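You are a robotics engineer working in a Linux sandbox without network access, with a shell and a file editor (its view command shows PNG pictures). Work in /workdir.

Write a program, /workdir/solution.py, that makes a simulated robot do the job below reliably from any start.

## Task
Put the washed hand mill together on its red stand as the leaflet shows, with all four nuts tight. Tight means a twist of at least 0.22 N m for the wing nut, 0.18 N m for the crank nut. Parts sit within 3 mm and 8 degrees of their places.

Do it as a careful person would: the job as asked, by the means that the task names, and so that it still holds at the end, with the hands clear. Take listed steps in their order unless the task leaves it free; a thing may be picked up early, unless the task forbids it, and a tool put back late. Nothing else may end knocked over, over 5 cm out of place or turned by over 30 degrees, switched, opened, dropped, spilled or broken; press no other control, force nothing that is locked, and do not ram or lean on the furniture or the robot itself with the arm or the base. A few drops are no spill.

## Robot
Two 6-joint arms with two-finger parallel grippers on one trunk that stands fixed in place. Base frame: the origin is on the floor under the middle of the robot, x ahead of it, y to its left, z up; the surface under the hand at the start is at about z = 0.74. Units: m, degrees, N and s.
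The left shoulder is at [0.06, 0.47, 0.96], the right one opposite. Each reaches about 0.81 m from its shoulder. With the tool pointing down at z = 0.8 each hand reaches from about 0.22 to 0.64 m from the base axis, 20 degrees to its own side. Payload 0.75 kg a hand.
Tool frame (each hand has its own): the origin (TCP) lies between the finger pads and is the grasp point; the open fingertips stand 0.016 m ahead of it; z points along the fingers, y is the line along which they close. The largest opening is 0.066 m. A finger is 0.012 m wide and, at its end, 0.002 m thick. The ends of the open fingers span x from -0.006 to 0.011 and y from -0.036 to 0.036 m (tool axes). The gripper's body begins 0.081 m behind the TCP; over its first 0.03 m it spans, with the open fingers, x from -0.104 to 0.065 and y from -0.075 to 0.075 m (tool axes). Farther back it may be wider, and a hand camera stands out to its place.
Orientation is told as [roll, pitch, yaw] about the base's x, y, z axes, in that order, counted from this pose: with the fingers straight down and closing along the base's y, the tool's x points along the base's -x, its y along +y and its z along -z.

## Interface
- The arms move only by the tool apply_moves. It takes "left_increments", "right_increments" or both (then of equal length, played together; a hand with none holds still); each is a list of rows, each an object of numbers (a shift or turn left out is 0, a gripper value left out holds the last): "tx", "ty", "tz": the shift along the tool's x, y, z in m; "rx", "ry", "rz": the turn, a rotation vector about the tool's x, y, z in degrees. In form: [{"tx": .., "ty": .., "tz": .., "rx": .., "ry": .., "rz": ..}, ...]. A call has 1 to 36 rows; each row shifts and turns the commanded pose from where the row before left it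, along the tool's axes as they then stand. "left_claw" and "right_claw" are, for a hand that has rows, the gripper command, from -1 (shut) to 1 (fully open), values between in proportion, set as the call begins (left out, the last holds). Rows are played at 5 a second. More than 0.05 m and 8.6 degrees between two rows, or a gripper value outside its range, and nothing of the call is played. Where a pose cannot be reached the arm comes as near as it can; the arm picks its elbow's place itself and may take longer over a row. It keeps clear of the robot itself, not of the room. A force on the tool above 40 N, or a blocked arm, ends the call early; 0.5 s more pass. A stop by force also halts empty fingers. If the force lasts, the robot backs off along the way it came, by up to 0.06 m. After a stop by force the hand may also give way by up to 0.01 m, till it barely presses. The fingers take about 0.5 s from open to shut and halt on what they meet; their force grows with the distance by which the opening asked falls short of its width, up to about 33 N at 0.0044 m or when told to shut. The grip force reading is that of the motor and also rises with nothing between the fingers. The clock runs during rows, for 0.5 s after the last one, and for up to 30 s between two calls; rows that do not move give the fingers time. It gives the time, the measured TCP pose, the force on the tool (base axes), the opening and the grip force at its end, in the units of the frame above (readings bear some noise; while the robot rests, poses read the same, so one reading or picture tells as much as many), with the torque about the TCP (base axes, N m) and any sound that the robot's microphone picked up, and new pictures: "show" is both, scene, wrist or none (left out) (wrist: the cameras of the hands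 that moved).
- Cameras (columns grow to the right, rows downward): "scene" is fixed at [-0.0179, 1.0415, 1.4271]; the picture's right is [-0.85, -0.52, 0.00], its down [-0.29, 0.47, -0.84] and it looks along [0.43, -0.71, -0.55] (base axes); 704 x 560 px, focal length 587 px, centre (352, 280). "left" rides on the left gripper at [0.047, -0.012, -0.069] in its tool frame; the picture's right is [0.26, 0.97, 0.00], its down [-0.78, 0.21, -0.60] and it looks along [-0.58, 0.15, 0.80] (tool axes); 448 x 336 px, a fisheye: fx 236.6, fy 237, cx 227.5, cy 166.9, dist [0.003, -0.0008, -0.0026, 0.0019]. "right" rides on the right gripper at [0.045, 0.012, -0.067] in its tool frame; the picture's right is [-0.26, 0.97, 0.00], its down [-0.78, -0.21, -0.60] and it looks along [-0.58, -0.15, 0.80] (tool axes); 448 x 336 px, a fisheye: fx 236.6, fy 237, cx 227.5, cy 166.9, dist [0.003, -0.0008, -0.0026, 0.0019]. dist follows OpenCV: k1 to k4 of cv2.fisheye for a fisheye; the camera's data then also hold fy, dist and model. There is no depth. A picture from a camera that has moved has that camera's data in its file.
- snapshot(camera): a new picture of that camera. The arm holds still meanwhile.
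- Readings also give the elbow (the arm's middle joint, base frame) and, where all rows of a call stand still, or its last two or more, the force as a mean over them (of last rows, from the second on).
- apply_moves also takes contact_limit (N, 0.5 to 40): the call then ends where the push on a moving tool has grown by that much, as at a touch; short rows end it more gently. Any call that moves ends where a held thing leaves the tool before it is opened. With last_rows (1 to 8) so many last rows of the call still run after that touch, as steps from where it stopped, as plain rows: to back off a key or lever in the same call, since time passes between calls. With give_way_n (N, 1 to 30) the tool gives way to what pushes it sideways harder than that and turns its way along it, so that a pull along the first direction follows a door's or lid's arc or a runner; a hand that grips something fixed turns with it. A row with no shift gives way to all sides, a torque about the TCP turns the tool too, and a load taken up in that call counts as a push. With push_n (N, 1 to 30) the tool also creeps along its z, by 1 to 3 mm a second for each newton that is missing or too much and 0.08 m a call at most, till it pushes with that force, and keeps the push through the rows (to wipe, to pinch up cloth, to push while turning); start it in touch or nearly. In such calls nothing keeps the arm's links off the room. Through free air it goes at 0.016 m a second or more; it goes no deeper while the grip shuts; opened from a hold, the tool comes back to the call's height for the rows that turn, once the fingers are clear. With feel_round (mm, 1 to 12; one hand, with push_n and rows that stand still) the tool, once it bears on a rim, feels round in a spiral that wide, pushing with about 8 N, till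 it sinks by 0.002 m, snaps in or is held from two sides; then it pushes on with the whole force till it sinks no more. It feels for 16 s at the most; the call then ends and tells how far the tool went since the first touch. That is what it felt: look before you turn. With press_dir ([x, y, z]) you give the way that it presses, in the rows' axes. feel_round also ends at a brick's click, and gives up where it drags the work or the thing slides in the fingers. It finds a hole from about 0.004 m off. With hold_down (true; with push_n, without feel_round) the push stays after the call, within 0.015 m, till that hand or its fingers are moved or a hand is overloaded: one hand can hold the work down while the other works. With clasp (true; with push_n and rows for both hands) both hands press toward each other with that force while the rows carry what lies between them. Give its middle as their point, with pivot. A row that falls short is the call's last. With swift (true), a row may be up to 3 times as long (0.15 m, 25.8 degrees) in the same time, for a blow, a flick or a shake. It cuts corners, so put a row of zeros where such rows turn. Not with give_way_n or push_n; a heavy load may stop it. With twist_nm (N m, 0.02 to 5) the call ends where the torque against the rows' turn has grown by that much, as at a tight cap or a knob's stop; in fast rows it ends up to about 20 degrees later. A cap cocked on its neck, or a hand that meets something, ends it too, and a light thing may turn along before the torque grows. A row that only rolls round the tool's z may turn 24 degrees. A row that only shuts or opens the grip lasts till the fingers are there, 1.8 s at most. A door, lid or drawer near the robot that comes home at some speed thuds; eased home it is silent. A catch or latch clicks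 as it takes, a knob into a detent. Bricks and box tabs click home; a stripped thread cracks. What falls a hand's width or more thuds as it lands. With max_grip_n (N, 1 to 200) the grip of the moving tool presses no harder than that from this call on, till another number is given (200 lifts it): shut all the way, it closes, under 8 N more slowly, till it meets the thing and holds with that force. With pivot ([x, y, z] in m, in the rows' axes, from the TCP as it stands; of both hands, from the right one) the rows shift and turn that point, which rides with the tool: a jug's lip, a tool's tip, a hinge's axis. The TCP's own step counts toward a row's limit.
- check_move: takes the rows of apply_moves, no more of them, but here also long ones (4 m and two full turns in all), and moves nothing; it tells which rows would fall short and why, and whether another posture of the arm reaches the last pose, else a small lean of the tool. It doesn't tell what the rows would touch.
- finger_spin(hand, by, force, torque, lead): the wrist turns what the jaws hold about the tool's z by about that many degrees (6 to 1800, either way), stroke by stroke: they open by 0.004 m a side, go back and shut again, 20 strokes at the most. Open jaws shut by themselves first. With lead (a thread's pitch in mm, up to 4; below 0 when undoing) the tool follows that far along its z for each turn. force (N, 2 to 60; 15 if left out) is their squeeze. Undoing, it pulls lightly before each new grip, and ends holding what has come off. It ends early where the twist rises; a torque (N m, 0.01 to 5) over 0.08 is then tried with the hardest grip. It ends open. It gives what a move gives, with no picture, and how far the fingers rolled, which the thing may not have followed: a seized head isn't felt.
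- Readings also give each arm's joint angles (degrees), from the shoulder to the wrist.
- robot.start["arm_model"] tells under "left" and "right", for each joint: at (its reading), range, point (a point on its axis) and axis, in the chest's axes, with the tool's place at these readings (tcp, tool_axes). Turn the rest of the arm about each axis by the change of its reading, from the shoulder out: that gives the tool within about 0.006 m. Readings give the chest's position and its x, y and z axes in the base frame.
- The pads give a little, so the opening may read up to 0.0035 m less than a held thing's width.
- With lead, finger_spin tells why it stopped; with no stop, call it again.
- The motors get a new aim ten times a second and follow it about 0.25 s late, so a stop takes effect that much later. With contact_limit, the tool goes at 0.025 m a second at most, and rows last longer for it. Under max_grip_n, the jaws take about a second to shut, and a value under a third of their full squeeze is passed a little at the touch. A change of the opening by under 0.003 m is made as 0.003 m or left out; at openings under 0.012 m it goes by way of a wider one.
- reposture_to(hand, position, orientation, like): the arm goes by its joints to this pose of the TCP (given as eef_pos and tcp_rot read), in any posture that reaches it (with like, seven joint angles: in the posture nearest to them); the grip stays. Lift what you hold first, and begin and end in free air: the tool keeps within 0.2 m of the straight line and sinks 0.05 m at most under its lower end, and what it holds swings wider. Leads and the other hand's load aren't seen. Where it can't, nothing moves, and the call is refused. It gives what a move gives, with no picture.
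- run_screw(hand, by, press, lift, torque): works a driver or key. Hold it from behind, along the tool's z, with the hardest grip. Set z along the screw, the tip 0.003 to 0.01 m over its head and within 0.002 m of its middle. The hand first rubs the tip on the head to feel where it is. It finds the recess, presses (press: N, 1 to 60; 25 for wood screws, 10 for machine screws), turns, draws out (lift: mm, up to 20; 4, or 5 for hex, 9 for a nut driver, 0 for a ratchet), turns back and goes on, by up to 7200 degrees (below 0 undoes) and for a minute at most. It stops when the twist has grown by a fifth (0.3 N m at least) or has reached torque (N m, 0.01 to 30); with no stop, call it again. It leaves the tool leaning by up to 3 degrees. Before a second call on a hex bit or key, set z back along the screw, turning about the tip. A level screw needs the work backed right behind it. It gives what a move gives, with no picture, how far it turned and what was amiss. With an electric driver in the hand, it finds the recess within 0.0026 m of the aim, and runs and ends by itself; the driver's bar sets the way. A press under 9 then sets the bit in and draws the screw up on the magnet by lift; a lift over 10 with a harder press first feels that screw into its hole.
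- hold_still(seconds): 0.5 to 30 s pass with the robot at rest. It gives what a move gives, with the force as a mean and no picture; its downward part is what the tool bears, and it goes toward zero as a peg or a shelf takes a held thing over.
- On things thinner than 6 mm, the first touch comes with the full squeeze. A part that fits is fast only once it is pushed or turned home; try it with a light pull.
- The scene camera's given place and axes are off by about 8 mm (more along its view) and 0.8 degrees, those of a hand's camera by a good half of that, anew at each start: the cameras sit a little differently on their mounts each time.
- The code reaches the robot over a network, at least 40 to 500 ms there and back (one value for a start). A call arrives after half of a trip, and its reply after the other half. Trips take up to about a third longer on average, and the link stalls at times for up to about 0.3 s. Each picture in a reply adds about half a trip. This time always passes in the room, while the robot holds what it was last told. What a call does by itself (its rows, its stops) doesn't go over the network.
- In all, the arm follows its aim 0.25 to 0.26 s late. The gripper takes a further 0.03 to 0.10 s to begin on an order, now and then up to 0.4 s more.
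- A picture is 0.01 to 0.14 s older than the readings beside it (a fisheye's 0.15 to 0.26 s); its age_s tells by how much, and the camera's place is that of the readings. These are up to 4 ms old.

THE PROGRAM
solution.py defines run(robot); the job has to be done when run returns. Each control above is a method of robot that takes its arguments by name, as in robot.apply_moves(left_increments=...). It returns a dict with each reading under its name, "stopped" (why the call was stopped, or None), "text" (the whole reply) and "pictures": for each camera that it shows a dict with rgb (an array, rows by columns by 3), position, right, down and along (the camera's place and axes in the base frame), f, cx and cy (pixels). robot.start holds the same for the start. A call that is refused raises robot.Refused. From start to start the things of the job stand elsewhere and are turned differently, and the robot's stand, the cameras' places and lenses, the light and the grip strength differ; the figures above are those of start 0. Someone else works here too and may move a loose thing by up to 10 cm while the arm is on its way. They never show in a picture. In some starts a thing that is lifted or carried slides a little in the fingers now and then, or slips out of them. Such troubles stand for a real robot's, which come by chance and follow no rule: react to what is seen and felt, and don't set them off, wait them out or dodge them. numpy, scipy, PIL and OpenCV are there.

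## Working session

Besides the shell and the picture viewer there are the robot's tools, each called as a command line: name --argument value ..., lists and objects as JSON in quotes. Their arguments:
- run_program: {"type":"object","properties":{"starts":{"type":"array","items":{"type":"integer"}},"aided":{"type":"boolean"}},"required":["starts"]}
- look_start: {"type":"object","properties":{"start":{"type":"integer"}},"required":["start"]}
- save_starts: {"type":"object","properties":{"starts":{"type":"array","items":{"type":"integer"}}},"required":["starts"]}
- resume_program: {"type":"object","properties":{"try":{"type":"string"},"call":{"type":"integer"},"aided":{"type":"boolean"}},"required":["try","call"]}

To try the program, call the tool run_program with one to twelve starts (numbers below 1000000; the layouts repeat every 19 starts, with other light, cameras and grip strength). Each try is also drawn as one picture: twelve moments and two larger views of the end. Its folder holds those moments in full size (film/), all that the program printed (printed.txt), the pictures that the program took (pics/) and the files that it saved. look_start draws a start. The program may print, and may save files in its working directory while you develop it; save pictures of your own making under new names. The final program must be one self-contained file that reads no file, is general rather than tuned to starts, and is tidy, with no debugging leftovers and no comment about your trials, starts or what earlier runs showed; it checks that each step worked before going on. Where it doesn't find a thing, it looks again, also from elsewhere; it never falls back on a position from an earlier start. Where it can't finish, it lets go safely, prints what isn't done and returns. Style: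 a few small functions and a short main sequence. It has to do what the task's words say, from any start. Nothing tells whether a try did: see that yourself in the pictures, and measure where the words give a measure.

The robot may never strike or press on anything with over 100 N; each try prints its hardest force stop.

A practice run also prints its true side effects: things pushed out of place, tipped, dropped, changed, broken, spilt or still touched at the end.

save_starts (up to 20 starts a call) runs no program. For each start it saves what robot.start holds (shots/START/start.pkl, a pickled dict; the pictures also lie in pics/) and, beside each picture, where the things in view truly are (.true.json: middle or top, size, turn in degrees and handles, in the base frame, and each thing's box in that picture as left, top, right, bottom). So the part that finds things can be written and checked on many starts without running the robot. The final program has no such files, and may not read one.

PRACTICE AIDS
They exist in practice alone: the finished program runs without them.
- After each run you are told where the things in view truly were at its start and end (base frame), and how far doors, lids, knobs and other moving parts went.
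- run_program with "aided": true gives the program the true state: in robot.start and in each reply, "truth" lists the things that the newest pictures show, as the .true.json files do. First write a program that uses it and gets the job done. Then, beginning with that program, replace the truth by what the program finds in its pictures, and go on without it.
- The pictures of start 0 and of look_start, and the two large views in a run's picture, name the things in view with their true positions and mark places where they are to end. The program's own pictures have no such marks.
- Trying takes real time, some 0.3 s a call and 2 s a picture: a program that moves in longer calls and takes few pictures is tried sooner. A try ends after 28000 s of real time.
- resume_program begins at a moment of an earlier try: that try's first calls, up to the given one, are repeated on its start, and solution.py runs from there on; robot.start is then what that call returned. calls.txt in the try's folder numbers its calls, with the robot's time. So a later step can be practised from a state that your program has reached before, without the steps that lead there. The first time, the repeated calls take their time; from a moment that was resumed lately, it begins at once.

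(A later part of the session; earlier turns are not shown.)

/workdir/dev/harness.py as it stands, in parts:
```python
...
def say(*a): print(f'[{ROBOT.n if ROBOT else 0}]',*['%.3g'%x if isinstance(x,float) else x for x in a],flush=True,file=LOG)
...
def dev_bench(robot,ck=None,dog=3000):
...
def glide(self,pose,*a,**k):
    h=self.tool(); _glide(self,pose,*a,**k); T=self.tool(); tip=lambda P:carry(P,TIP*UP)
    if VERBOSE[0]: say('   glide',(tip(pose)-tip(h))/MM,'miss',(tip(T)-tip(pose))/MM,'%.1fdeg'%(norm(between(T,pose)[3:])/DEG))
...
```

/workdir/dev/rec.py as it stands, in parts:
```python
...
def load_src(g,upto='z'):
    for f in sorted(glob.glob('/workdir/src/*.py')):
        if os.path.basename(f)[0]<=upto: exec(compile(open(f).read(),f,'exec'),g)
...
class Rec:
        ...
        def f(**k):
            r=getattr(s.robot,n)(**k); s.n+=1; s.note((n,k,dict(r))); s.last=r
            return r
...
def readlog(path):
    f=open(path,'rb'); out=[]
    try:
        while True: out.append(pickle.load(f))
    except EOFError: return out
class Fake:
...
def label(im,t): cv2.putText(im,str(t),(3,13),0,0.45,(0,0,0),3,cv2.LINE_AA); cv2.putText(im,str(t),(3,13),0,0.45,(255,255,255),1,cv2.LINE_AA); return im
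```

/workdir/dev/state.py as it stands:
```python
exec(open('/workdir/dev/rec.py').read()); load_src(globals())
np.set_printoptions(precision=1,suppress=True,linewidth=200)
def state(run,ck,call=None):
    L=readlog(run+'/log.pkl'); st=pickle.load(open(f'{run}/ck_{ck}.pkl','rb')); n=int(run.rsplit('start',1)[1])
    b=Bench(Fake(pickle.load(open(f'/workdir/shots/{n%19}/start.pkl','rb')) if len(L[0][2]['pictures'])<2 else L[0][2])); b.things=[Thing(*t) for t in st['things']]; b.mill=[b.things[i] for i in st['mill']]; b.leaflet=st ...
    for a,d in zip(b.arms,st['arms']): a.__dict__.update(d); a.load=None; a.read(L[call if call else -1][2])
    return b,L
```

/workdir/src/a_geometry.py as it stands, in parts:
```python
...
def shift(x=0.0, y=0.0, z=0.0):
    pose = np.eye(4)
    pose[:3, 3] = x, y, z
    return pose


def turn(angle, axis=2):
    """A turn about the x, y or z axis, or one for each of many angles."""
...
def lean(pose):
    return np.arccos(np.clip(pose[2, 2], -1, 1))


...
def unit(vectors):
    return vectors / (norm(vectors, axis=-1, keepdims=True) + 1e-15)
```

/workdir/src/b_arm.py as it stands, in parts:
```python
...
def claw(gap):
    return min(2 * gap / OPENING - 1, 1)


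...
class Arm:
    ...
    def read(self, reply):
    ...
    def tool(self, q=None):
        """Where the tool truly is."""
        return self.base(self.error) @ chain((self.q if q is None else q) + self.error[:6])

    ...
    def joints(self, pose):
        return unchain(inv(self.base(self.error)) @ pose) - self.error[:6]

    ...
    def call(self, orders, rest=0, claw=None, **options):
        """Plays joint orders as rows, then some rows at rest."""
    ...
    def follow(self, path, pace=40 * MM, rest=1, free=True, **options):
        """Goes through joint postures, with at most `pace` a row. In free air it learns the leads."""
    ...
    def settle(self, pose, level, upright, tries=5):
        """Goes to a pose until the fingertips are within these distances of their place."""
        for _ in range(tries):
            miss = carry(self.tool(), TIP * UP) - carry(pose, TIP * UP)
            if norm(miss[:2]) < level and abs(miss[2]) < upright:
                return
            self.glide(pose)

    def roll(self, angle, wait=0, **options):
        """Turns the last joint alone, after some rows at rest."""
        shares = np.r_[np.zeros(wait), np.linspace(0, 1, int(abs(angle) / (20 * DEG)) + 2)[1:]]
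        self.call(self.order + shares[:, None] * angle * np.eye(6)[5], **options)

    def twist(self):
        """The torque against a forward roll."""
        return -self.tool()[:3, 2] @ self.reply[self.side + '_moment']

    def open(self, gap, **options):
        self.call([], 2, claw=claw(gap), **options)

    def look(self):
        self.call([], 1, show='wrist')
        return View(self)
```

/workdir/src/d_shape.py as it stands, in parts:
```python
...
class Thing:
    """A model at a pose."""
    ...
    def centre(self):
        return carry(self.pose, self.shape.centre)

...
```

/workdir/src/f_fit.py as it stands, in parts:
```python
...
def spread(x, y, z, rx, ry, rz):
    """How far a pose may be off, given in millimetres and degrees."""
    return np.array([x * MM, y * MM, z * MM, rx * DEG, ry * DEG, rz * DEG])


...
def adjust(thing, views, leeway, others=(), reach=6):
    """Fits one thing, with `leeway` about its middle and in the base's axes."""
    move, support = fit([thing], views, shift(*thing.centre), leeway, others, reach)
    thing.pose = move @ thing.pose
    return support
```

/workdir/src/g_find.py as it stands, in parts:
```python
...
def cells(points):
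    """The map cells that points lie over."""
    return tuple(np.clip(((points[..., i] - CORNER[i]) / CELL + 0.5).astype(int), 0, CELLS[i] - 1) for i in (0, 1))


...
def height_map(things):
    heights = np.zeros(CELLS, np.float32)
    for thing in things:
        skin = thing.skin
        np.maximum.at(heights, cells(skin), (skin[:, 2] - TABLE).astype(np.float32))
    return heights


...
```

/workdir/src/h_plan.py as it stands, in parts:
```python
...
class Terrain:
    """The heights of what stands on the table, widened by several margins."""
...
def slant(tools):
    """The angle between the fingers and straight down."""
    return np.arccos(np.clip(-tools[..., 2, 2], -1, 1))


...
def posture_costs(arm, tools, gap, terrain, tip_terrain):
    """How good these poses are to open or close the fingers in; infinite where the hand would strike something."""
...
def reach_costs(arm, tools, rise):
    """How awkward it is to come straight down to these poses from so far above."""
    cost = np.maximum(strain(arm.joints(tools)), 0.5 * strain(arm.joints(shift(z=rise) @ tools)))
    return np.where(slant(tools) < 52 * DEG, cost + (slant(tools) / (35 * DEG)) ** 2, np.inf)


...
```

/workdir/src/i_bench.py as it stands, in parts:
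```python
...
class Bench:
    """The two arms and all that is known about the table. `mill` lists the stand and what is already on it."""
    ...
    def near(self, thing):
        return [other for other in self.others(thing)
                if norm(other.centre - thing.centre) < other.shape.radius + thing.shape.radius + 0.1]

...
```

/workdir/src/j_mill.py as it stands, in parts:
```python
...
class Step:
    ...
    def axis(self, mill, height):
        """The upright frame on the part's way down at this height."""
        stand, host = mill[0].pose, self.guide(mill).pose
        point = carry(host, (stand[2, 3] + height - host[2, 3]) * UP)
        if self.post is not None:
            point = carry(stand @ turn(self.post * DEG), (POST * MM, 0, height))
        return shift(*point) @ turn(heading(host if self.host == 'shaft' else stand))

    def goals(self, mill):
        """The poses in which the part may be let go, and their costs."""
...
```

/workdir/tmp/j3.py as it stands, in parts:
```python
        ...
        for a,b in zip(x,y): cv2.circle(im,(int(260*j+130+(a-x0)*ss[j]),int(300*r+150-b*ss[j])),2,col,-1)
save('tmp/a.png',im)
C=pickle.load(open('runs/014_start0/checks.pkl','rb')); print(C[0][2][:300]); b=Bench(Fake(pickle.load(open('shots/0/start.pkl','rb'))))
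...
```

```bash
cd /workdir
cat > solution.py <<'E'
exec(open('/workdir/dev/harness.py').read())
KP=np.array([43,265,227,78,37,10.4])
def pressing(arm,force):
    J=(arm.tool(arm.q+1e-5*np.eye(6))[:,:3,3]-arm.tool()[:3,3])/1e-5
    return J@force/KP
def truth(arm,tag):
    T={t['name']:t for t in arm.reply.get('truth',[])}
    say('TRUTH',tag,*[(n[-6:],np.round(np.array(T[n]['centre'])*1000,1).tolist(),T[n].get('turn',T[n].get('yaw'))) for n in T if 'crank' in n or 'shaft' in n])
@guarded
def run(robot):
    b=dev_bench(robot,'/workdir/runs/019_start0/ck_913.pkl',dog=1500); VERBOSE[0]=False
    step=STEPS[-1]; arm=b.arms[1]; nut=arm.load; grip=GRIPS['crank nut']; angles=b.extra['angles']
    arm.look(); say(arm.reply.get('truth',[None])[0]); say([t['name'] for t in arm.reply.get('truth',[])]); truth(arm,'in')
    arm.follow(arm.joints(step.axis(b.mill, step.clear - 7 * MM) @ turn(angles) @ arm.hold), free=False)
    arm.look(); truth(arm,'first')
    nut.pose = step.axis(b.mill, step.clear - 5 * MM); arm.load=None
    out=unit((nut.pose[:3,3]-arm.shoulder[:3,3])*(1,1,0))
    for side,down in [(2,0),(4,0),(0,4),(4,2),(4,2),(4,2),(4,2),(6,0),(6,0),(8,0),(8,2),(10,0)]:
        q=arm.joints(shift(*(nut.pose@grip.point)[:3,3])@turn(np.pi,1)@shift(z=-grip.pinch[2,3])); q[5]=-150*DEG
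        arm.roll(q[5]-arm.q[5],wait=2,claw=claw(SPIN_GAP)); arm.settle(arm.tool(q),1.2*MM,1.2*MM)
        v=arm.look(); truth(arm,'before'); adjust(nut,[v],spread(0.7,0.7,1.5,0.01,0.01,0.01),b.near(nut)); say('nut',(nut.pose[:3,3]-step.axis(b.mill,step.seat)[:3,3])/MM)
        SHOTS.append(label(cv2.resize(v.rgb,(260,260)),f'{side} {down}'))
        arm.call([],3,claw=-1,max_grip_n=200); p0=arm.tool()[:3,3]
        dq=pressing(arm,side*out-down*UP)
        arm.call([arm.order+dq*k/3 for k in(1,2,3)],1); say('pressed',side,down,(arm.tool()[:3,3]-p0)/MM,arm.reply['left_force'])
        tw=[]
        for k in range(6):
            arm.roll(50*DEG); tw.append(arm.twist())
            if arm.twist()>0.5: break
        say('twist',np.array(tw),arm.reply['left_force'],(arm.tool()[:3,3]-p0)/MM,arm.gap/MM)
        arm.look(); truth(arm,'after')
        arm.call([arm.order-dq*k/3-ROLL*k*DEG for k in(1,2,3)],1)
    arm.open(SPIN_GAP); arm.look(); truth(arm,'end'); arm.glide(shift(z=30*MM)@arm.tool())
E
```

```text
(no output)
```

resume_program --try "runs/019_start0" --call 913 --aided true

```text
start 0: the program ran to its end; ended at 2069 s after 132 calls; force stops 1, the hardest at 49 N; side effects: pm knob is still touched; picture: runs/020_start0/film.png
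truly, at the start (base frame, m): flanged bush middle [0.313, -0.075, 0.754], turned -81.0 degrees; mill shaft middle [0.59, 0.077, 0.825], turned -90.0 degrees; meal sweeper middle [0.415, -0.16, 0.751], turned 9.0 degrees; round grinding plate middle [0.388, 0.375, 0.749], turned 65.0 degrees; feed auger middle [0.398, 0.078, 0.76], turned -66.0 degrees; guard ring middle [0.409, 0.538, 0.76], turned 42.0 degrees; three-eared grinding plate middle [0.588, 0.525, 0.749], turned 0.0 degrees; brass spacer middle [0.509, 0.406, 0.753], turned -47.0 degrees; rubber buffer middle [0.574, -0.127, 0.744], turned -158.0 degrees; brass spacer middle [0.393, -0.083, 0.753], turned -90.0 degrees; rubber buffer middle [0.53, -0.007, 0.744], turned -175.0 degrees; brass spacer middle [0.38, -0.243, 0.753], turned -43.0 degrees; rubber buffer middle [0.374, 0.008, 0.744], turned 26.0 degrees; mill hopper middle [0.645, 0.721, 0.775], turned -168.0 degrees; mill crank middle [0.681, -0.118, 0.77], turned -20.0 degrees; wing nut middle [0.525, 0.084, 0.749], turned -155.0 degrees
truly, at the end (base frame, m): mill shaft middle [0.505, 0.258, 0.856], turned 121.0 degrees; meal sweeper middle [0.492, 0.253, 0.806], turned -58.0 degrees; round grinding plate middle [0.503, 0.259, 0.826], turned -174.0 degrees; feed auger middle [0.505, 0.258, 0.856], turned -179.0 degrees; guard ring middle [0.502, 0.259, 0.804], turned -92.0 degrees; three-eared grinding plate middle [0.491, 0.278, 0.835], turned 30.0 degrees; brass spacer middle [0.46, 0.189, 0.813], turned -142.0 degrees; rubber buffer middle [0.459, 0.331, 0.837], turned -78.0 degrees; brass spacer middle [0.459, 0.331, 0.813], turned -93.0 degrees; rubber buffer middle [0.458, 0.189, 0.837], turned -126.0 degrees; brass spacer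 middle [0.581, 0.26, 0.813], turned -117.0 degrees; rubber buffer middle [0.581, 0.26, 0.837], turned 68.0 degrees; mill hopper middle [0.501, 0.259, 0.868], turned 123.0 degrees; mill crank middle [0.489, 0.295, 0.945], turned 119.0 degrees; wing nut middle [0.459, 0.331, 0.853], turned -25.0 degrees; wing nut middle [0.459, 0.189, 0.853], turned -42.0 degrees
FAILED <run_path>.Trouble: the left arm was stopped (stopped in row 3 (left hand): the force on the tool passed its limit at 49 N (the readings are from after the stop); the commanded pose is now the measured one)
```

```bash
cd /workdir; cut -c1-230 runs/020_start0/say.txt | grep -v "^ " | head -90
```

```text
[914] {'name': 'mill shaft', 'centre': [0.501, 0.26, 0.856], 'size': [0.028, 0.028, 0.163], 'yaw': -91.0, 'tilt': 0, 'foot_top_z': [0.774, 0.937]}
[914] ['mill shaft', 'round grinding plate', 'feed auger', 'guard ring', 'three-eared grinding plate', 'brass spacer', 'rubber buffer', 'brass spacer', 'rubber buffer', 'brass spacer', 'rubber buffer', 'mill hopper', 'mill crank',
[914] TRUTH in (' shaft', [501.0, 260.0, 856.0], -91.0) (' crank', [500.0, 212.0, 938.0], -91.0) ('nk nut', [501.0, 259.0, 942.0], -36.0)
[917] TRUTH first (' shaft', [501.0, 260.0, 856.0], -93.0) (' crank', [498.0, 213.0, 938.0], -93.0)
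[921] TRUTH before (' shaft', [501.0, 260.0, 855.0], -93.0) (' crank', [498.0, 213.0, 938.0], -93.0)
[921] nut [-0.49 -0.96 7.09]
[923] pressed 2 0 [0.27 -0.20 0.04] [-0.5, 0.5, -5.2]
[929] twist [0.06 0.00 -0.02 0.02 0.02 0.04] [-2.2, 0.2, -0.2] [1.00 -0.14 0.20] 30.6
[930] TRUTH after (' shaft', [501.0, 260.0, 856.0], 80.0) (' crank', [510.0, 307.0, 938.0], 80.0)
[935] TRUTH before (' shaft', [501.0, 260.0, 855.0], 83.0) (' crank', [506.0, 307.0, 938.0], 83.0)
[935] nut [-0.48 -0.80 6.85]
[937] pressed 4 0 [2.39 -1.09 0.00] [-5.4, 2.3, 3.5]
[943] twist [0.04 0.02 -0.01 0.06 0.08 0.03] [-0.6, 0.5, -0.2] [4.33 -1.04 -1.09] 30.6
[944] TRUTH after (' shaft', [502.0, 259.0, 856.0], 80.0) (' crank', [512.0, 304.0, 939.0], 80.0)
[948] TRUTH before (' shaft', [501.0, 260.0, 855.0], 81.0) (' crank', [508.0, 307.0, 938.0], 81.0)
[948] nut [-0.33 -0.52 5.68]
[950] pressed 0 4 [0.00 -0.00 -0.06] [2.1, -0.3, -0.3]
[956] twist [0.01 0.01 0.02 0.08 0.02 0.03] [0.9, -0.2, -0.3] [-0.00 0.10 -0.84] 30.7
[957] TRUTH after (' shaft', [500.0, 259.0, 856.0], -3.0) (' crank', [547.0, 256.0, 938.0], -3.0)
[961] TRUTH before (' shaft', [500.0, 260.0, 855.0], -1.0) (' crank', [547.0, 259.0, 938.0], -1.0)
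[961] nut [-1.24 -1.05 4.65]
[963] pressed 4 2 [2.78 -2.00 0.10] [-3.6, 0.9, 7.4]
[969] twist [0.05 0.04 0.04 0.00 0.03 0.03] [-1.0, 0.2, 1.0] [4.19 -2.44 -0.83] 30.4
[970] TRUTH after (' shaft', [502.0, 259.0, 856.0], -5.0) (' crank', [551.0, 254.0, 937.0], -4.0)
[974] TRUTH before (' shaft', [501.0, 260.0, 855.0], -4.0) (' crank', [548.0, 256.0, 938.0], -4.0)
[974] nut [-0.28 -0.95 3.86]
[976] pressed 4 2 [2.17 -2.93 0.41] [-1.6, 1.0, -0.1]
[982] twist [0.04 0.04 0.05 0.03 0.02 0.01] [1.3, -0.3, -0.5] [3.32 -3.31 0.49] 30.4
[983] TRUTH after (' shaft', [502.0, 259.0, 856.0], -45.0) (' crank', [537.0, 223.0, 937.0], -46.0)
[987] TRUTH before (' shaft', [500.0, 260.0, 855.0], -43.0) (' crank', [535.0, 227.0, 938.0], -43.0)
[987] nut [-0.54 -1.31 3.16]
[989] pressed 4 2 [2.59 -2.09 0.16] [-4.1, 1.1, 2.0]
[995] twist [0.02 0.03 0.06 0.05 0.04 0.02] [-2.8, 0.3, -0.4] [5.40 -1.67 -0.74] 30.4
[996] TRUTH after (' shaft', [503.0, 259.0, 856.0], -49.0) (' crank', [535.0, 222.0, 938.0], -50.0)
[1002] TRUTH before (' shaft', [501.0, 260.0, 855.0], -48.0) (' crank', [531.0, 225.0, 939.0], -48.0) ('nk nut', [501.0, 260.0, 936.0], 16.0)
[1002] nut [-0.50 -1.23 2.07]
[1004] pressed 4 2 [2.68 -2.90 0.26] [-4.6, 1.0, 2.2]
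[1010] twist [0.06 0.03 0.05 0.06 0.08 0.04] [-0.5, -0.9, -1.2] [4.83 -2.95 -1.13] 30.4
[1011] TRUTH after (' shaft', [502.0, 258.0, 856.0], -50.0) (' crank', [532.0, 220.0, 940.0], -52.0)
[1015] TRUTH before (' shaft', [501.0, 259.0, 855.0], -48.0) (' crank', [529.0, 225.0, 941.0], -50.0) ('nk nut', [501.0, 259.0, 935.0], 82.0)
[1015] nut [-0.61 -1.35 0.84]
[1017] pressed 6 0 [3.92 -3.71 0.58] [-0.3, -1.1, 0.8]
[1023] twist [0.08 0.03 0.11 0.14 0.07 0.11] [-0.3, 0.2, -2.2] [5.90 -0.82 1.59] 30.7
[1024] TRUTH after (' shaft', [503.0, 259.0, 856.0], 90.0) (' crank', [508.0, 302.0, 943.0], 88.0)
[1028] TRUTH before (' shaft', [501.0, 259.0, 856.0], 93.0) (' crank', [501.0, 303.0, 943.0], 91.0) ('nk nut', [502.0, 258.0, 935.0], 150.0)
[1028] nut [0.41 -2.04 0.17]
[1030] pressed 6 0 [4.04 -3.38 -0.04] [-5.6, 2.0, 2.2]
[1036] twist [0.21 0.19 0.13 0.16 0.15 0.35] [-4.6, 2.0, 6.6] [5.40 -3.54 -0.24] 30.6
[1037] TRUTH after (' shaft', [503.0, 258.0, 856.0], 176.0) (' crank', [462.0, 260.0, 944.0], 173.0)
[1040] TRUTH before (' shaft', [502.0, 259.0, 856.0], 176.0) (' crank', [459.0, 262.0, 943.0], 174.0) ('nk nut', [502.0, 257.0, 935.0], -138.0)
[1040] nut [0.68 -2.93 -0.22]
[1042] pressed 8 0 [3.74 -2.65 0.30] [-8.4, 5.1, 1.9]
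[1045] Traceback (most recent call last):
<run_path>.Trouble: the left arm was stopped (stopped in row 3 (left hand): the force on the tool passed its limit at 49 N (the readings are from after the stop); the commanded pose is now the measured one)
```

View /workdir/runs/020_start0/film.png

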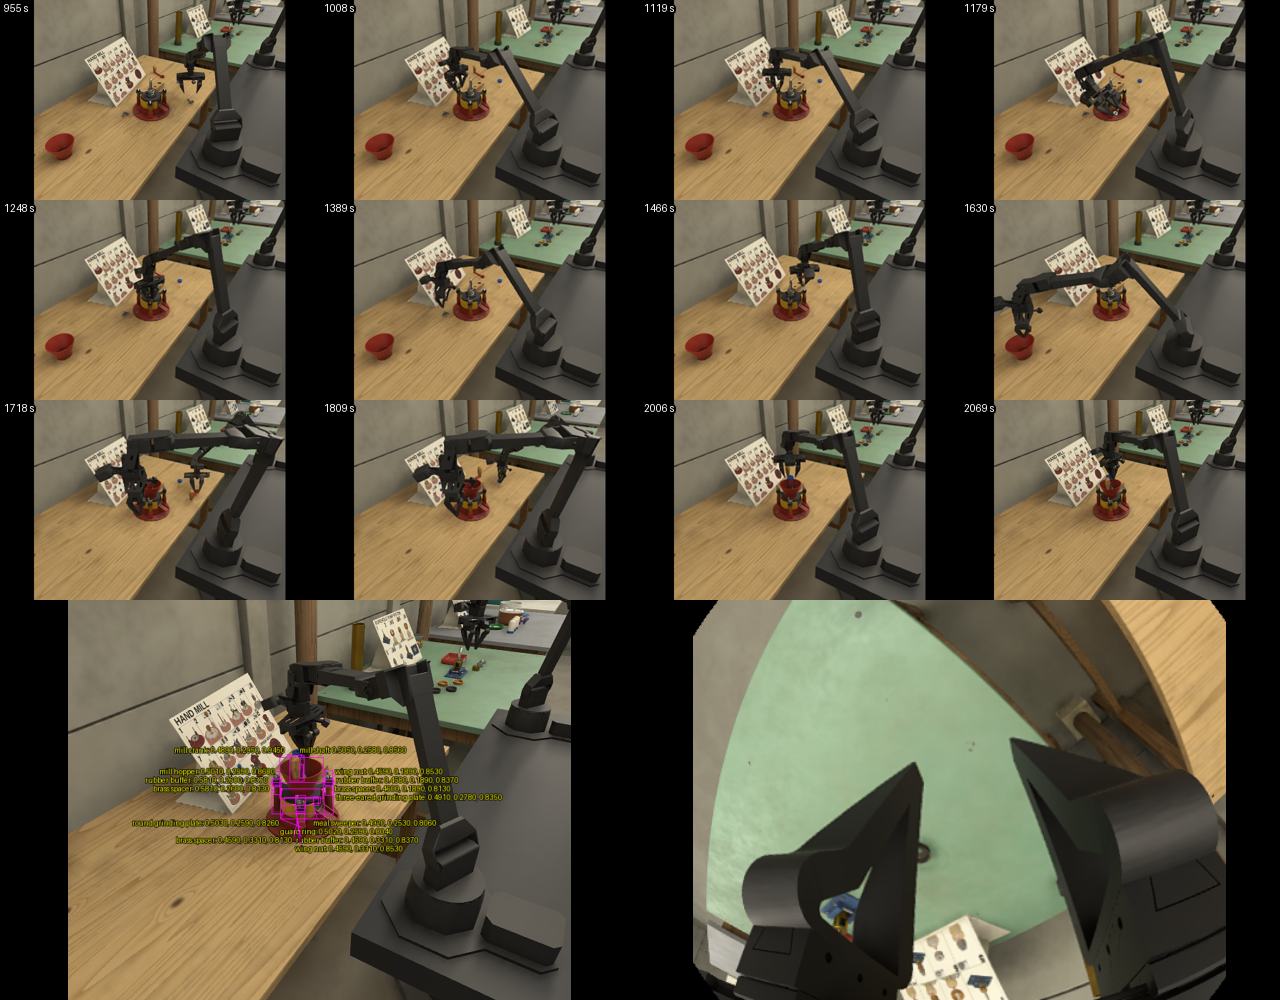

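```bash
cd /workdir; cat > tmp/k2.py <<'E'
exec(open('/workdir/dev/state.py').read())
L=readlog('runs/020_start0/log.pkl')
for k in list(range(1028,1046)):
    r=L[k-913][2]; print(k,r['left_force'],r['left_moment'],np.array(r['left_eef_pos'])*1000,r['left_tcp_rot'],r['left_joint angles'][-1],r['left_finger_gap'],r['left_grip_force'], [l for l in r['text'].splitlines() if 'sound' in l or 'heard' in l])
for k in (914,921,1002,1015,1028,1037,1040):
    print(k)
    for t in L[k-913][2]['truth']:
        if any(w in t['name'] for w in('crank','shaft','sweeper','round','auger','bush')): print('   ',t['name'],t['centre'],t['yaw'],t['tilt'],t['foot_top_z'])
E
OMP_NUM_THREADS=1 python3 tmp/k2.py; tail -5 runs/020_start0/calls.txt
```

```text
1028 [-3.4, 1.9, -1.0] [-0.03, -0.04, 0.02] [500.4 257.2 950.8] [-1.0, 0.3, 123.8] 149.9 0.0475 0.0 []
1029 [-3.8, 2.8, -0.7] [-0.03, 0.11, 0.0] [500.4 257.2 950.9] [-1.0, 0.3, 123.8] 149.9 0.0304 33.1 []
1030 [-5.6, 2.0, 2.2] [-0.14, 0.43, 0.03] [504.4 253.7 951.1] [-1.6, 1.6, 123.6] 149.8 0.0304 32.5 []
1031 [-6.1, 3.1, 3.8] [-0.01, 0.46, 0.2] [504.9 253.9 951.4] [-2.4, 0.0, 74.9] 101.0 0.0307 33.1 []
1032 [-5.3, 3.3, 2.4] [0.09, 0.12, 0.19] [506.6 256.  951.2] [-1.5, -2.2, 25.3] 51.3 0.0306 33.0 []
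1033 [-4.4, 1.3, 1.9] [-0.09, 0.1, 0.13] [505.8 252.7 951.4] [0.6, -2.7, -25.0] 1.4 0.0303 33.3 []
1034 [-4.9, 1.4, 1.4] [-0.1, 0.5, 0.15] [504.3 250.7 951.2] [2.1, -1.3, -74.9] -48.4 0.0304 33.2 []
1035 [-4.8, 2.7, 0.6] [0.24, 0.57, 0.15] [504.5 253.1 950.9] [1.9, 1.0, -125.3] -98.9 0.0307 33.4 []
1036 [-4.6, 2.0, 6.6] [0.22, 0.22, 0.35] [505.7 253.7 950.8] [0.7, 2.3, -173.8] -147.6 0.0306 32.8 []
1037 [-3.8, 1.6, 6.9] [0.13, 0.2, 0.26] [505.8 253.7 950.8] [0.7, 2.3, -174.4] -148.2 0.0306 33.7 []
1038 [0.3, -0.3, 3.1] [-0.13, -0.14, -0.06] [502.2 255.8 950.4] [0.2, 1.6, -173.7] -147.5 0.0304 32.9 []
1039 [1.2, -0.5, 1.8] [0.06, 0.06, -0.02] [501.2 256.6 949.6] [-1.2, 0.3, 123.6] 149.9 0.0484 0.1 []
1040 [0.3, 0.0, 1.1] [0.07, 0.05, -0.02] [501.3 256.4 949.6] [-1.3, 0.4, 123.7] 150.0 0.0484 0.0 []
1041 [2.3, 0.2, 7.7] [0.03, 0.19, -0.01] [501.4 256.4 949.4] [-1.3, 0.4, 123.7] 150.0 0.0306 33.2 []
1042 [-8.4, 5.1, 1.9] [-0.1, 0.5, -0.07] [505.1 253.6 949.9] [-1.8, 1.6, 123.6] 149.9 0.0306 33.0 []
1043 [-8.6, 3.8, -1.7] [-0.08, 0.27, 0.25] [505.2 253.1 950.2] [-2.5, 0.0, 76.0] 102.3 0.0306 32.9 []
1044 [-20.1, 7.2, 10.3] [0.25, 0.25, 0.21] [499.8 251.1 949.5] [-0.8, -1.2, 25.1] 51.7 0.0271 32.3 []
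1045 [-9.9, 2.8, 0.5] [0.12, 0.08, -0.05] [488.3 253.5 948.6] [0.9, 1.4, -1.3] 25.6 0.0 25.0 []
914
    mill shaft [0.501, 0.26, 0.856] -91.0 0 [0.774, 0.937]
    round grinding plate [0.501, 0.259, 0.825] -33.0 0 [0.816, 0.834]
    feed auger [0.501, 0.26, 0.854] -31.0 0 [0.834, 0.874]
    mill crank [0.5, 0.212, 0.938] -91.0 6 [0.901, 0.974]
    crank nut [0.501, 0.259, 0.942] -36.0 0 [0.933, 0.952]
921
    mill shaft [0.501, 0.26, 0.855] -93.0 0 [0.774, 0.937]
    round grinding plate [0.5, 0.259, 0.825] -36.0 0 [0.816, 0.834]
    feed auger [0.501, 0.26, 0.854] -34.0 0 [0.834, 0.874]
    mill crank [0.498, 0.213, 0.938] -93.0 6 [0.902, 0.974]
1002
    mill shaft [0.501, 0.26, 0.855] -48.0 0 [0.774, 0.937]
    round grinding plate [0.501, 0.26, 0.825] 10.0 0 [0.816, 0.834]
    feed auger [0.501, 0.259, 0.854] 12.0 0 [0.834, 0.874]
    mill crank [0.531, 0.225, 0.939] -48.0 4 [0.905, 0.973]
    crank nut [0.501, 0.26, 0.936] 16.0 0 [0.927, 0.945]
1015
    mill shaft [0.501, 0.259, 0.855] -48.0 0 [0.774, 0.937]
    round grinding plate [0.501, 0.259, 0.825] 9.0 0 [0.816, 0.834]
    feed auger [0.501, 0.259, 0.854] 12.0 0 [0.834, 0.874]
    mill crank [0.529, 0.225, 0.941] -50.0 1 [0.911, 0.972]
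    crank nut [0.501, 0.259, 0.935] 82.0 0 [0.926, 0.944]
1028
    mill shaft [0.501, 0.259, 0.856] 93.0 1 [0.774, 0.937]
    round grinding plate [0.501, 0.26, 0.825] 152.0 1 [0.815, 0.835]
    feed auger [0.501, 0.259, 0.854] 154.0 1 [0.834, 0.874]
    mill crank [0.501, 0.303, 0.943] 91.0 1 [0.912, 0.973]
    crank nut [0.502, 0.258, 0.935] 150.0 1 [0.926, 0.944]
1037
    mill shaft [0.503, 0.258, 0.856] 176.0 3 [0.774, 0.939]
    round grinding plate [0.502, 0.259, 0.826] -118.0 2 [0.815, 0.837]
    feed auger [0.503, 0.258, 0.855] -121.0 2 [0.834, 0.876]
    mill crank [0.462, 0.26, 0.944] 173.0 3 [0.912, 0.977]
1040
    mill shaft [0.502, 0.259, 0.856] 176.0 1 [0.774, 0.938]
    round grinding plate [0.501, 0.259, 0.825] -118.0 1 [0.815, 0.836]
    feed auger [0.502, 0.258, 0.854] -121.0 1 [0.834, 0.875]
    mill crank [0.459, 0.262, 0.943] 174.0 1 [0.912, 0.974]
    crank nut [0.502, 0.257, 0.935] -138.0 1 [0.926, 0.945]
1041 2063.8 s apply_moves
1042 2065.2 s apply_moves
1043 2066.3 s apply_moves
1044 2067.5 s apply_moves
1045 2068.7 s apply_moves
```

```bash
cd /workdir
cat tmp/p2.py tmp/d1.py tmp/w1.py
```

```text
exec(open('/workdir/dev/rec.py').read()); load_src(globals())
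np.set_printoptions(precision=2,suppress=True,linewidth=220)
for n in map(int,sys.argv[1:]):
    b=Bench(Fake(pickle.load(open(f'shots/{n}/start.pkl','rb'))))
    F,b.leaflet=pickle.load(open(f'tmp/found{n}.pkl','rb')); b.things=[Thing(*f) for f in F]; b.mill=b.things[:1]; b.ground=hull(height_map(b.things)); print('start',n,end=': '); t0=time.time()
    for step in STEPS:
        th=next((t for t in b.others(*b.mill) if t.name==step.name),None)
        if th is None: continue
        print(step.name[:3],end=' ')
        for k in range(3):
            c,hold,gap,goal,arm=direct_plan(b,step,th)
            if c<3.5 or k==2: break
            grip=WING_TIPS if th.name=='wing nut' and lean(th.pose)>30*DEG else GRIPS[th.name]
            p=ferry_plan(b,step,th,grip)
            if not np.isfinite(p[0]): break
            print('f%s%.0f(%d)'%(p[4].side[0],p[0],round(lean(p[3])/DEG)),end=' '); th.pose=upright(p[3])
        S=step.axis(b.mill,step.seat)
        if np.isfinite(c): print('%s%.0f t%d d%d'%(arm.side[0].upper(),c,slant(goal@hold)/DEG,round((goal[2,3]-S[2,3])/MM)),end='|')
        else: print('--',end='|'); goal=S
        th.pose=goal.copy(); th.pose[2,3]=S[2,3]; b.mill.append(th)
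    print('%.0fs'%(time.time()-t0),flush=True)
exec(open('/workdir/dev/rec.py').read()); load_src(globals())
for n in map(int,sys.argv[1:]):
    arms,views=cal_of(n); t0=time.time(); X=np.indices(CELLS)[0]*CELL+CORNER[0]; S=Search(views,(X>0.22)&(X<0.8)); found=[]; res={}
    for k in ('stand','hopper','eared plate','round plate','guard','crank','sweeper','crank nut','block','bush','spacer','buffer','auger','wing nut'):
        cnt=3 if k in('spacer','buffer','wing nut') else 1
        if k=='crank': leaf=leaflet_heights(views,found); S.area&=cv2.dilate(leaf,disc(8))==0
        f=S.find(k,cnt,found); L=S.last
        if k=='bush' and L[0][0]<SURE: f=S.find(k,cnt,found,True); L=S.last
        found+=f; res[k]=[(s,lean(t.pose)/DEG,t.pose) for s,t in L]
        if k=='block': found.append(Thing('shaft',f[0].pose@shift(z=4*MM))) if f else 0
    pickle.dump(res,open(f'tmp/det{n}.pkl','wb')); pickle.dump(([(t.name,t.pose) for t in found],leaf),open(f'tmp/found{n}.pkl','wb')); print(n,'%.0fs'%(time.time()-t0),len(found),end='; ')
exec(open('/workdir/dev/state.py').read()); say=print
b,L=state('runs/016_start0',399); S=b.mill[0].pose.copy(); b.things=b.mill
for xy in ((0.5,0.26),(0.5,0.21),(0.45,-0.04),(0.46,-0.04)):
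    d=shift(*(np.array(xy)-b.mill[0].pose[:2,3]))
    for t in b.mill: t.pose=d@t.pose
    b.leaflet*=0
    for st in STEPS[13:16]+STEPS[18:]:
        t0=time.time(); wrench_posture(b,st,Thing(st.name,np.eye(4)),GRIPS[st.name])
    print('%.1fs'%(time.time()-t0))
```

```bash
cd /workdir; export OMP_NUM_THREADS=1; (timeout 560 python3 tmp/p2.py 3 4 7 9 17 > tmp/p2a.txt 2>&1 &) ; timeout 560 python3 tmp/p2.py 1 2 5 6 8 > tmp/p2b.txt 2>&1; sleep 5; cat tmp/p2a.txt tmp/p2b.txt
```

```text
start 3: bus fr3(12) L0 t0 d4|sha L0 t0 d0|swe L3 t24 d16|rou L1 t24 d0|aug L0 t0 d0|gua L2 t15 d16|spa L0 t8 d0|spa L0 t0 d0|spa L0 t8 d0|ear L1 t24 d0|buf L0 t0 d4|buf L1 t15 d2|buf fr3(0) L0 t0 d4|win fl4(12) L0 t0 d0|win fl4(12) L0 t0 d0|win --|hop L1 t21 d0|cra fr2(0) L0 t0 d0|cra L0 t0 d0|11s
start 4: bus fr3(12) L0 t0 d4|sha L2 t32 d0|swe L3 t24 d16|rou L1 t24 d0|aug fr0(0) L0 t0 d0|gua L2 t15 d16|spa L0 t0 d0|spa L1 t24 d0|spa R1 t24 d0|ear L1 t24 d0|buf fr0(0) L0 t0 d4|buf fr4(0) L0 t0 d4|buf R1 t24 d4|win fl4(12) L0 t0 d0|win --|win fl4(12) L0 t0 d0|hop L1 t21 d0|cra fr1(0) L1 t15 d0|cra --|12s
start 7: bus L3 t32 d4|sha L0 t0 d0|swe L3 t24 d16|rou L1 t24 d0|gua L2 t15 d16|spa L0 t0 d0|spa L0 t0 d0|spa L0 t8 d0|ear L1 t24 d0|buf L1 t15 d4|buf L0 t0 d4|win fl4(12) L0 t0 d0|win fl3(12) L0 t0 d0|win --|hop L1 t21 d0|cra fl5(0) L0 t0 d0|cra fr0(0) L0 t0 d0|8s
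start 9: bus R0 t0 d4|sha R0 t8 d0|swe fr7(0) R3 t24 d16|rou R1 t24 d0|aug R0 t15 d0|gua L2 t24 d16|spa R2 t24 d4|spa R1 t15 d0|spa R0 t8 d0|ear L1 t24 d0|buf R1 t15 d4|buf R1 t15 d2|buf R1 t15 d2|win fl5(12) R1 t15 d0|win --|win --|hop L1 t21 d0|cra R0 t8 d0|cra R0 t8 d0|10s
start 17: bus L1 t8 d4|sha L2 t32 d0|swe L3 t32 d12|rou L1 t24 d0|aug --|gua L2 t15 d16|spa L0 t0 d0|spa L0 t0 d0|spa L0 t8 d0|ear L1 t24 d0|buf fr1(0) L0 t0 d4|buf L0 t8 d2|buf L1 t24 d4|win fl5(24) L1 t8 d0|win --|win --|hop L1 t21 d0|cra fr3(0) L1 t24 d0|cra L0 t0 d0|9s
start 1: bus L1 t24 d4|sha L0 t15 d0|swe --|rou L1 t24 d0|aug L3 t40 d0|gua L2 t15 d16|spa L0 t8 d0|spa L0 t0 d0|spa L0 t0 d0|ear L1 t24 d0|buf L0 t0 d4|buf fr1(0) L1 t8 d2|buf L0 t0 d4|win fl5(24) L0 t0 d0|win --|win --|hop L1 t21 d0|cra fr1(0) L0 t8 d0|cra L0 t0 d0|9s
start 2: bus L1 t15 d2|sha L0 t15 d0|swe fr5(0) L3 t24 d16|rou L1 t24 d0|aug L0 t0 d0|gua L2 t15 d16|spa L0 t0 d0|spa L0 t8 d0|spa L0 t8 d0|ear L1 t24 d0|buf L0 t8 d4|buf L1 t15 d0|buf fr0(0) L0 t0 d4|win fl4(12) L0 t0 d0|win fl5(24) L0 t0 d0|win fl4(12) L0 t0 d0|hop L1 t21 d0|cra fr0(0) L0 t0 d0|cra L1 t24 d0|12s
start 5: bus L1 t8 d4|sha L2 t32 d0|swe L3 t32 d12|rou L1 t24 d0|aug fr4(0) L0 t8 d0|gua L2 t15 d16|spa L1 t8 d0|spa fr1(0) L0 t8 d0|spa R1 t24 d0|ear L1 t24 d0|buf fr1(0) L1 t8 d4|buf L0 t0 d4|buf R1 t24 d4|win fl5(12) L0 t0 d0|win --|win --|hop L1 t21 d0|cra fr0(0) L0 t0 d0|cra fr0(0) L0 t0 d0|12s
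start 6: bus L2 t24 d4|sha L2 t32 d0|swe L2 t24 d20|rou L1 t24 d0|aug L0 t0 d0|gua L2 t15 d16|spa --|spa --|spa L2 t32 d0|ear L1 t24 d0|buf L2 t32 d4|buf fr0(0) L0 t8 d0|buf fr3(0) L0 t0 d4|win --|win --|win --|hop L1 t21 d0|cra fr1(0) L0 t8 d0|cra fr1(0) L0 t0 d0|10s
start 8: bus fr1(0) L0 t0 d4|sha L2 t32 d0|swe --|rou L1 t24 d0|aug L1 t24 d0|gua L2 t15 d16|spa L0 t0 d0|spa L0 t0 d0|spa L0 t0 d0|ear L1 t24 d0|buf fr0(0) L0 t0 d4|buf L0 t0 d2|buf R1 t24 d4|win fl4(12) L0 t0 d0|win --|win --|hop L1 t21 d0|cra --|cra fr0(0) L0 t0 d0|11s
```

```bash
cd /workdir; cat > tmp/lay.py <<'E'
exec(open('/workdir/dev/rec.py').read()); load_src(globals())
ims=[]
for n in map(int,sys.argv[1:]):
    F,leaf=pickle.load(open(f'tmp/found{n}.pkl','rb')); T=[Thing(*f) for f in F]
    h=np.maximum(height_map(T),leaf); im=cv2.applyColorMap(np.clip(np.sqrt(h/0.2)*255,0,255).astype(np.uint8),cv2.COLORMAP_TURBO)[...,::-1].copy(); im[h==0]=235
    for y in(-0.47,0.47): im[abs(np.hypot(X-0.06,Y-y)-0.595)<0.001]=(0,0,0)
    s=1.25; im=cv2.resize(im[50:340,160:860][::-1,::-1],None,fx=s,fy=s,interpolation=cv2.INTER_NEAREST)
    for t in T:
        c=cells(t.centre); cv2.putText(im,t.name[:3]+(t.name[-1] if t.name[:3]=='cra' else ''),(int((859-c[1])*s)+5,int((339-c[0])*s)-6),0,0.36,(0,0,0),1,cv2.LINE_AA)
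    ims.append(label(im,n))
rows=[np.hstack(ims[k:k+2]) for k in range(0,len(ims),2)]
cv2.imwrite('tmp/a.png',np.vstack(rows)[...,::-1])
E
OMP_NUM_THREADS=1 python3 tmp/lay.py 1 4 6 8 9 17
```

```text
(no output)
```

View /workdir/tmp/a.png

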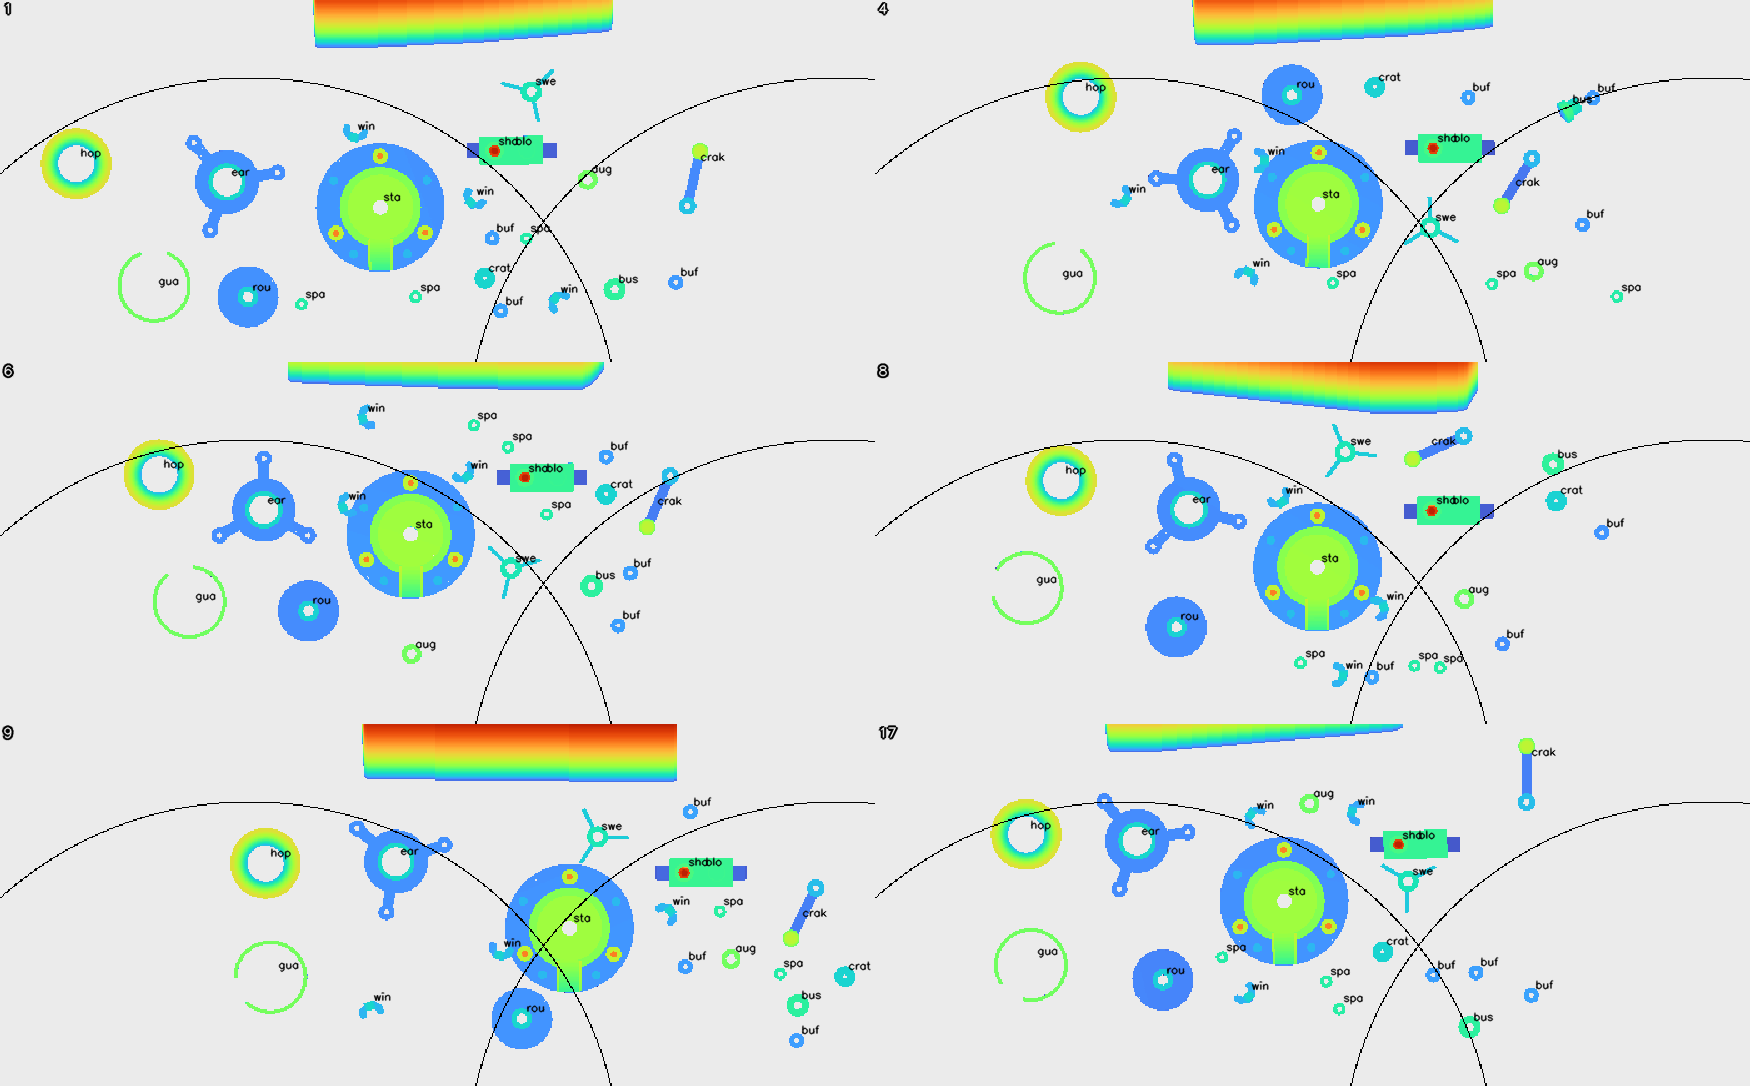

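```bash
cd /workdir; cat > tmp/p3.py <<'E'
exec(open('/workdir/dev/rec.py').read()); load_src(globals())
np.set_printoptions(precision=2,suppress=True,linewidth=220)
class G2(Grip):
    def __init__(s,frames,width,past=5,middle=2.5):
        s.frames=np.array(frames); s.width=width*MM; s.pinch=shift(middle*MM,0,TIP-past*MM); s.release=np.clip(s.width+6*MM,14*MM,OPENING)
    def tools(s,tilts):
        return np.array([f@turn(np.pi+t,1)@turn(r)@inv(s.pinch)@shift(z=-min(2.5*MM*abs(np.sin(2*t)),1.5*MM)) for f in s.frames for t in tilts for r in(0,np.pi)])
EXTRA={'wing nut':[WING_TIPS,G2([shift(z=5.75*MM)@turn(np.pi/2,0)],11.5,4)],
 'sweeper':[G2([turn(a*DEG)@shift(38*MM,0,10*MM) for a in(30,150,270)],4,5)],
 'crank':[G2([shift(89.5*MM,0,37*MM)@turn(a*DEG) for a in range(45,136,15)],25,6)]}
def pick(b,thing,grip,things):
    others=Terrain([o for o in things if o is not thing],b.leaflet); ev=Terrain(things,b.leaflet); best=(np.inf,0,'')
    for arm in b.arms:
        holds=grip.tools(np.arange(-176,177,4)*DEG if lean(thing.pose)>30*DEG else np.arange(-52,53,4)*DEG)
        holds=holds[abs((thing.pose@holds)[:,2,1])<np.sin(30*DEG)]
        c=reach_costs(arm,thing.pose@holds,30*MM); holds,c=holds[np.isfinite(c)],c[np.isfinite(c)]
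        if not len(holds): continue
        gaps=np.minimum(grip.width+np.array([18,12,7])*MM,OPENING)
        c=c+np.min([posture_costs(arm,thing.pose@holds,g,ev,others)+0.3*k for k,g in enumerate(gaps)],0)
        k=c.argmin(); best=min(best,(c[k],slant(thing.pose@holds[k])/DEG,arm.side[0]))
    return best
fmt=lambda p:'%s%.1f/%d'%(p[2],p[0],p[1]) if np.isfinite(p[0]) else '--'
for n in map(int,sys.argv[1:]):
    b=Bench(Fake(pickle.load(open(f'shots/{n}/start.pkl','rb'))))
    F,b.leaflet=pickle.load(open(f'tmp/found{n}.pkl','rb')); b.things=[Thing(*f) for f in F]; b.mill=b.things[:1]; first=[Thing(*f) for f in F]; print('start',n,end=': ')
    for step in STEPS:
        th=next((t for t in b.others(*b.mill) if t.name==step.name),None)
        if th is None: continue
        grips=([GRIPS[th.name]] if th.name!='wing nut' else [])+EXTRA.get(th.name,[])
        late=[pick(b,th,g,b.things) for g in grips]
        if min(late)[0]>3:
            t0=first[b.things.index(th)]; early=[pick(b,t0,g,first) for g in grips]; mid=[pick(b,t0,g,[t for t in first if t.name in('stand','block') or t is t0]) for g in grips]
            print(th.name,(th.centre[:2]*1000).astype(int),'late',*map(fmt,late),'early',*map(fmt,early),'bare',*map(fmt,mid),end=' | ')
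        th.pose=step.goals(b.mill)[0][0]; b.mill.append(th)
    print(flush=True)
E
export OMP_NUM_THREADS=1; (timeout 560 python3 tmp/p3.py 0 1 2 3 4 5 6 7 8 > tmp/p2a.txt 2>&1 &) ; timeout 560 python3 tmp/p3.py 9 10 11 12 13 14 15 16 17 18 > tmp/p2b.txt 2>&1; sleep 5; cat tmp/p2a.txt tmp/p2b.txt
```

```text
start 0: 
start 1: sweeper [633  19] late -- -- early -- -- bare -- -- | 
start 2: 
start 3: wing nut [377 265] late -- l3.2/16 early -- l3.2/16 bare -- l3.2/16 | 
start 4: crank nut [640  69] late -- early l3.5/48 bare l3.5/48 | 
start 5: 
start 6: spacer [678 111] late -- early -- bare -- | spacer [643  56] late -- early -- bare -- | wing nut [598 124] late -- -- early -- l0.8/20 bare -- l0.8/20 | 
start 7: 
start 8: sweeper [635 116] late -- -- early -- -- bare -- -- | crank [635 -14] late -- -- early -- -- bare -- -- | 
start 9: 
start 10: 
start 11: 
start 12: 
start 13: crank nut [609 139] late l3.1/47 early l1.1/19 bare l1.1/19 | 
start 14: sweeper [623 113] late -- -- early -- -- bare -- -- | spacer [619  -8] late -- early -- bare -- | 
start 15: spacer [706 180] late l3.6/44 early l3.3/44 bare l3.3/44 | crank [ 703 -101] late -- -- early -- -- bare -- -- | 
start 16: 
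start 17: wing nut [633 265] late -- -- early -- l0.9/29 bare -- l0.9/29 | 
start 18: crank nut [604  47] late -- early -- bare -- | 
```

```bash
cd /workdir; cat > tmp/h1.py <<'E'
import cv2,numpy as np
ims=[]
for f,box in (('runs/019_start0/film/06_1630s.png',None),('runs/019_start0/film/04_1389s.png',None),('runs/019_start0/film/00_955s.png',None),('runs/019_start0/film/01_1063s.png',None)):
    im=cv2.imread(f); print(im.shape); ims.append(im)
H,W=ims[0].shape[:2]; s=W/252
def crop(im,x,y,r=45):
    M=np.array([[400/(2*r*s),0,200-x*s*400/(2*r*s)],[0,400/(2*r*s),200-y*s*400/(2*r*s)]]); c=cv2.warpAffine(im,M,(400,400),flags=cv2.INTER_CUBIC); return (255*(c/255.)**0.55).astype(np.uint8)
cv2.imwrite('tmp/a.png',np.hstack([crop(ims[0],30,108),crop(ims[1],90,82),crop(ims[2],158,72),crop(ims[3],105,72)]))
E
python3 tmp/h1.py
```

```text
(400, 640, 3)
(400, 640, 3)
(400, 640, 3)
(400, 640, 3)
```

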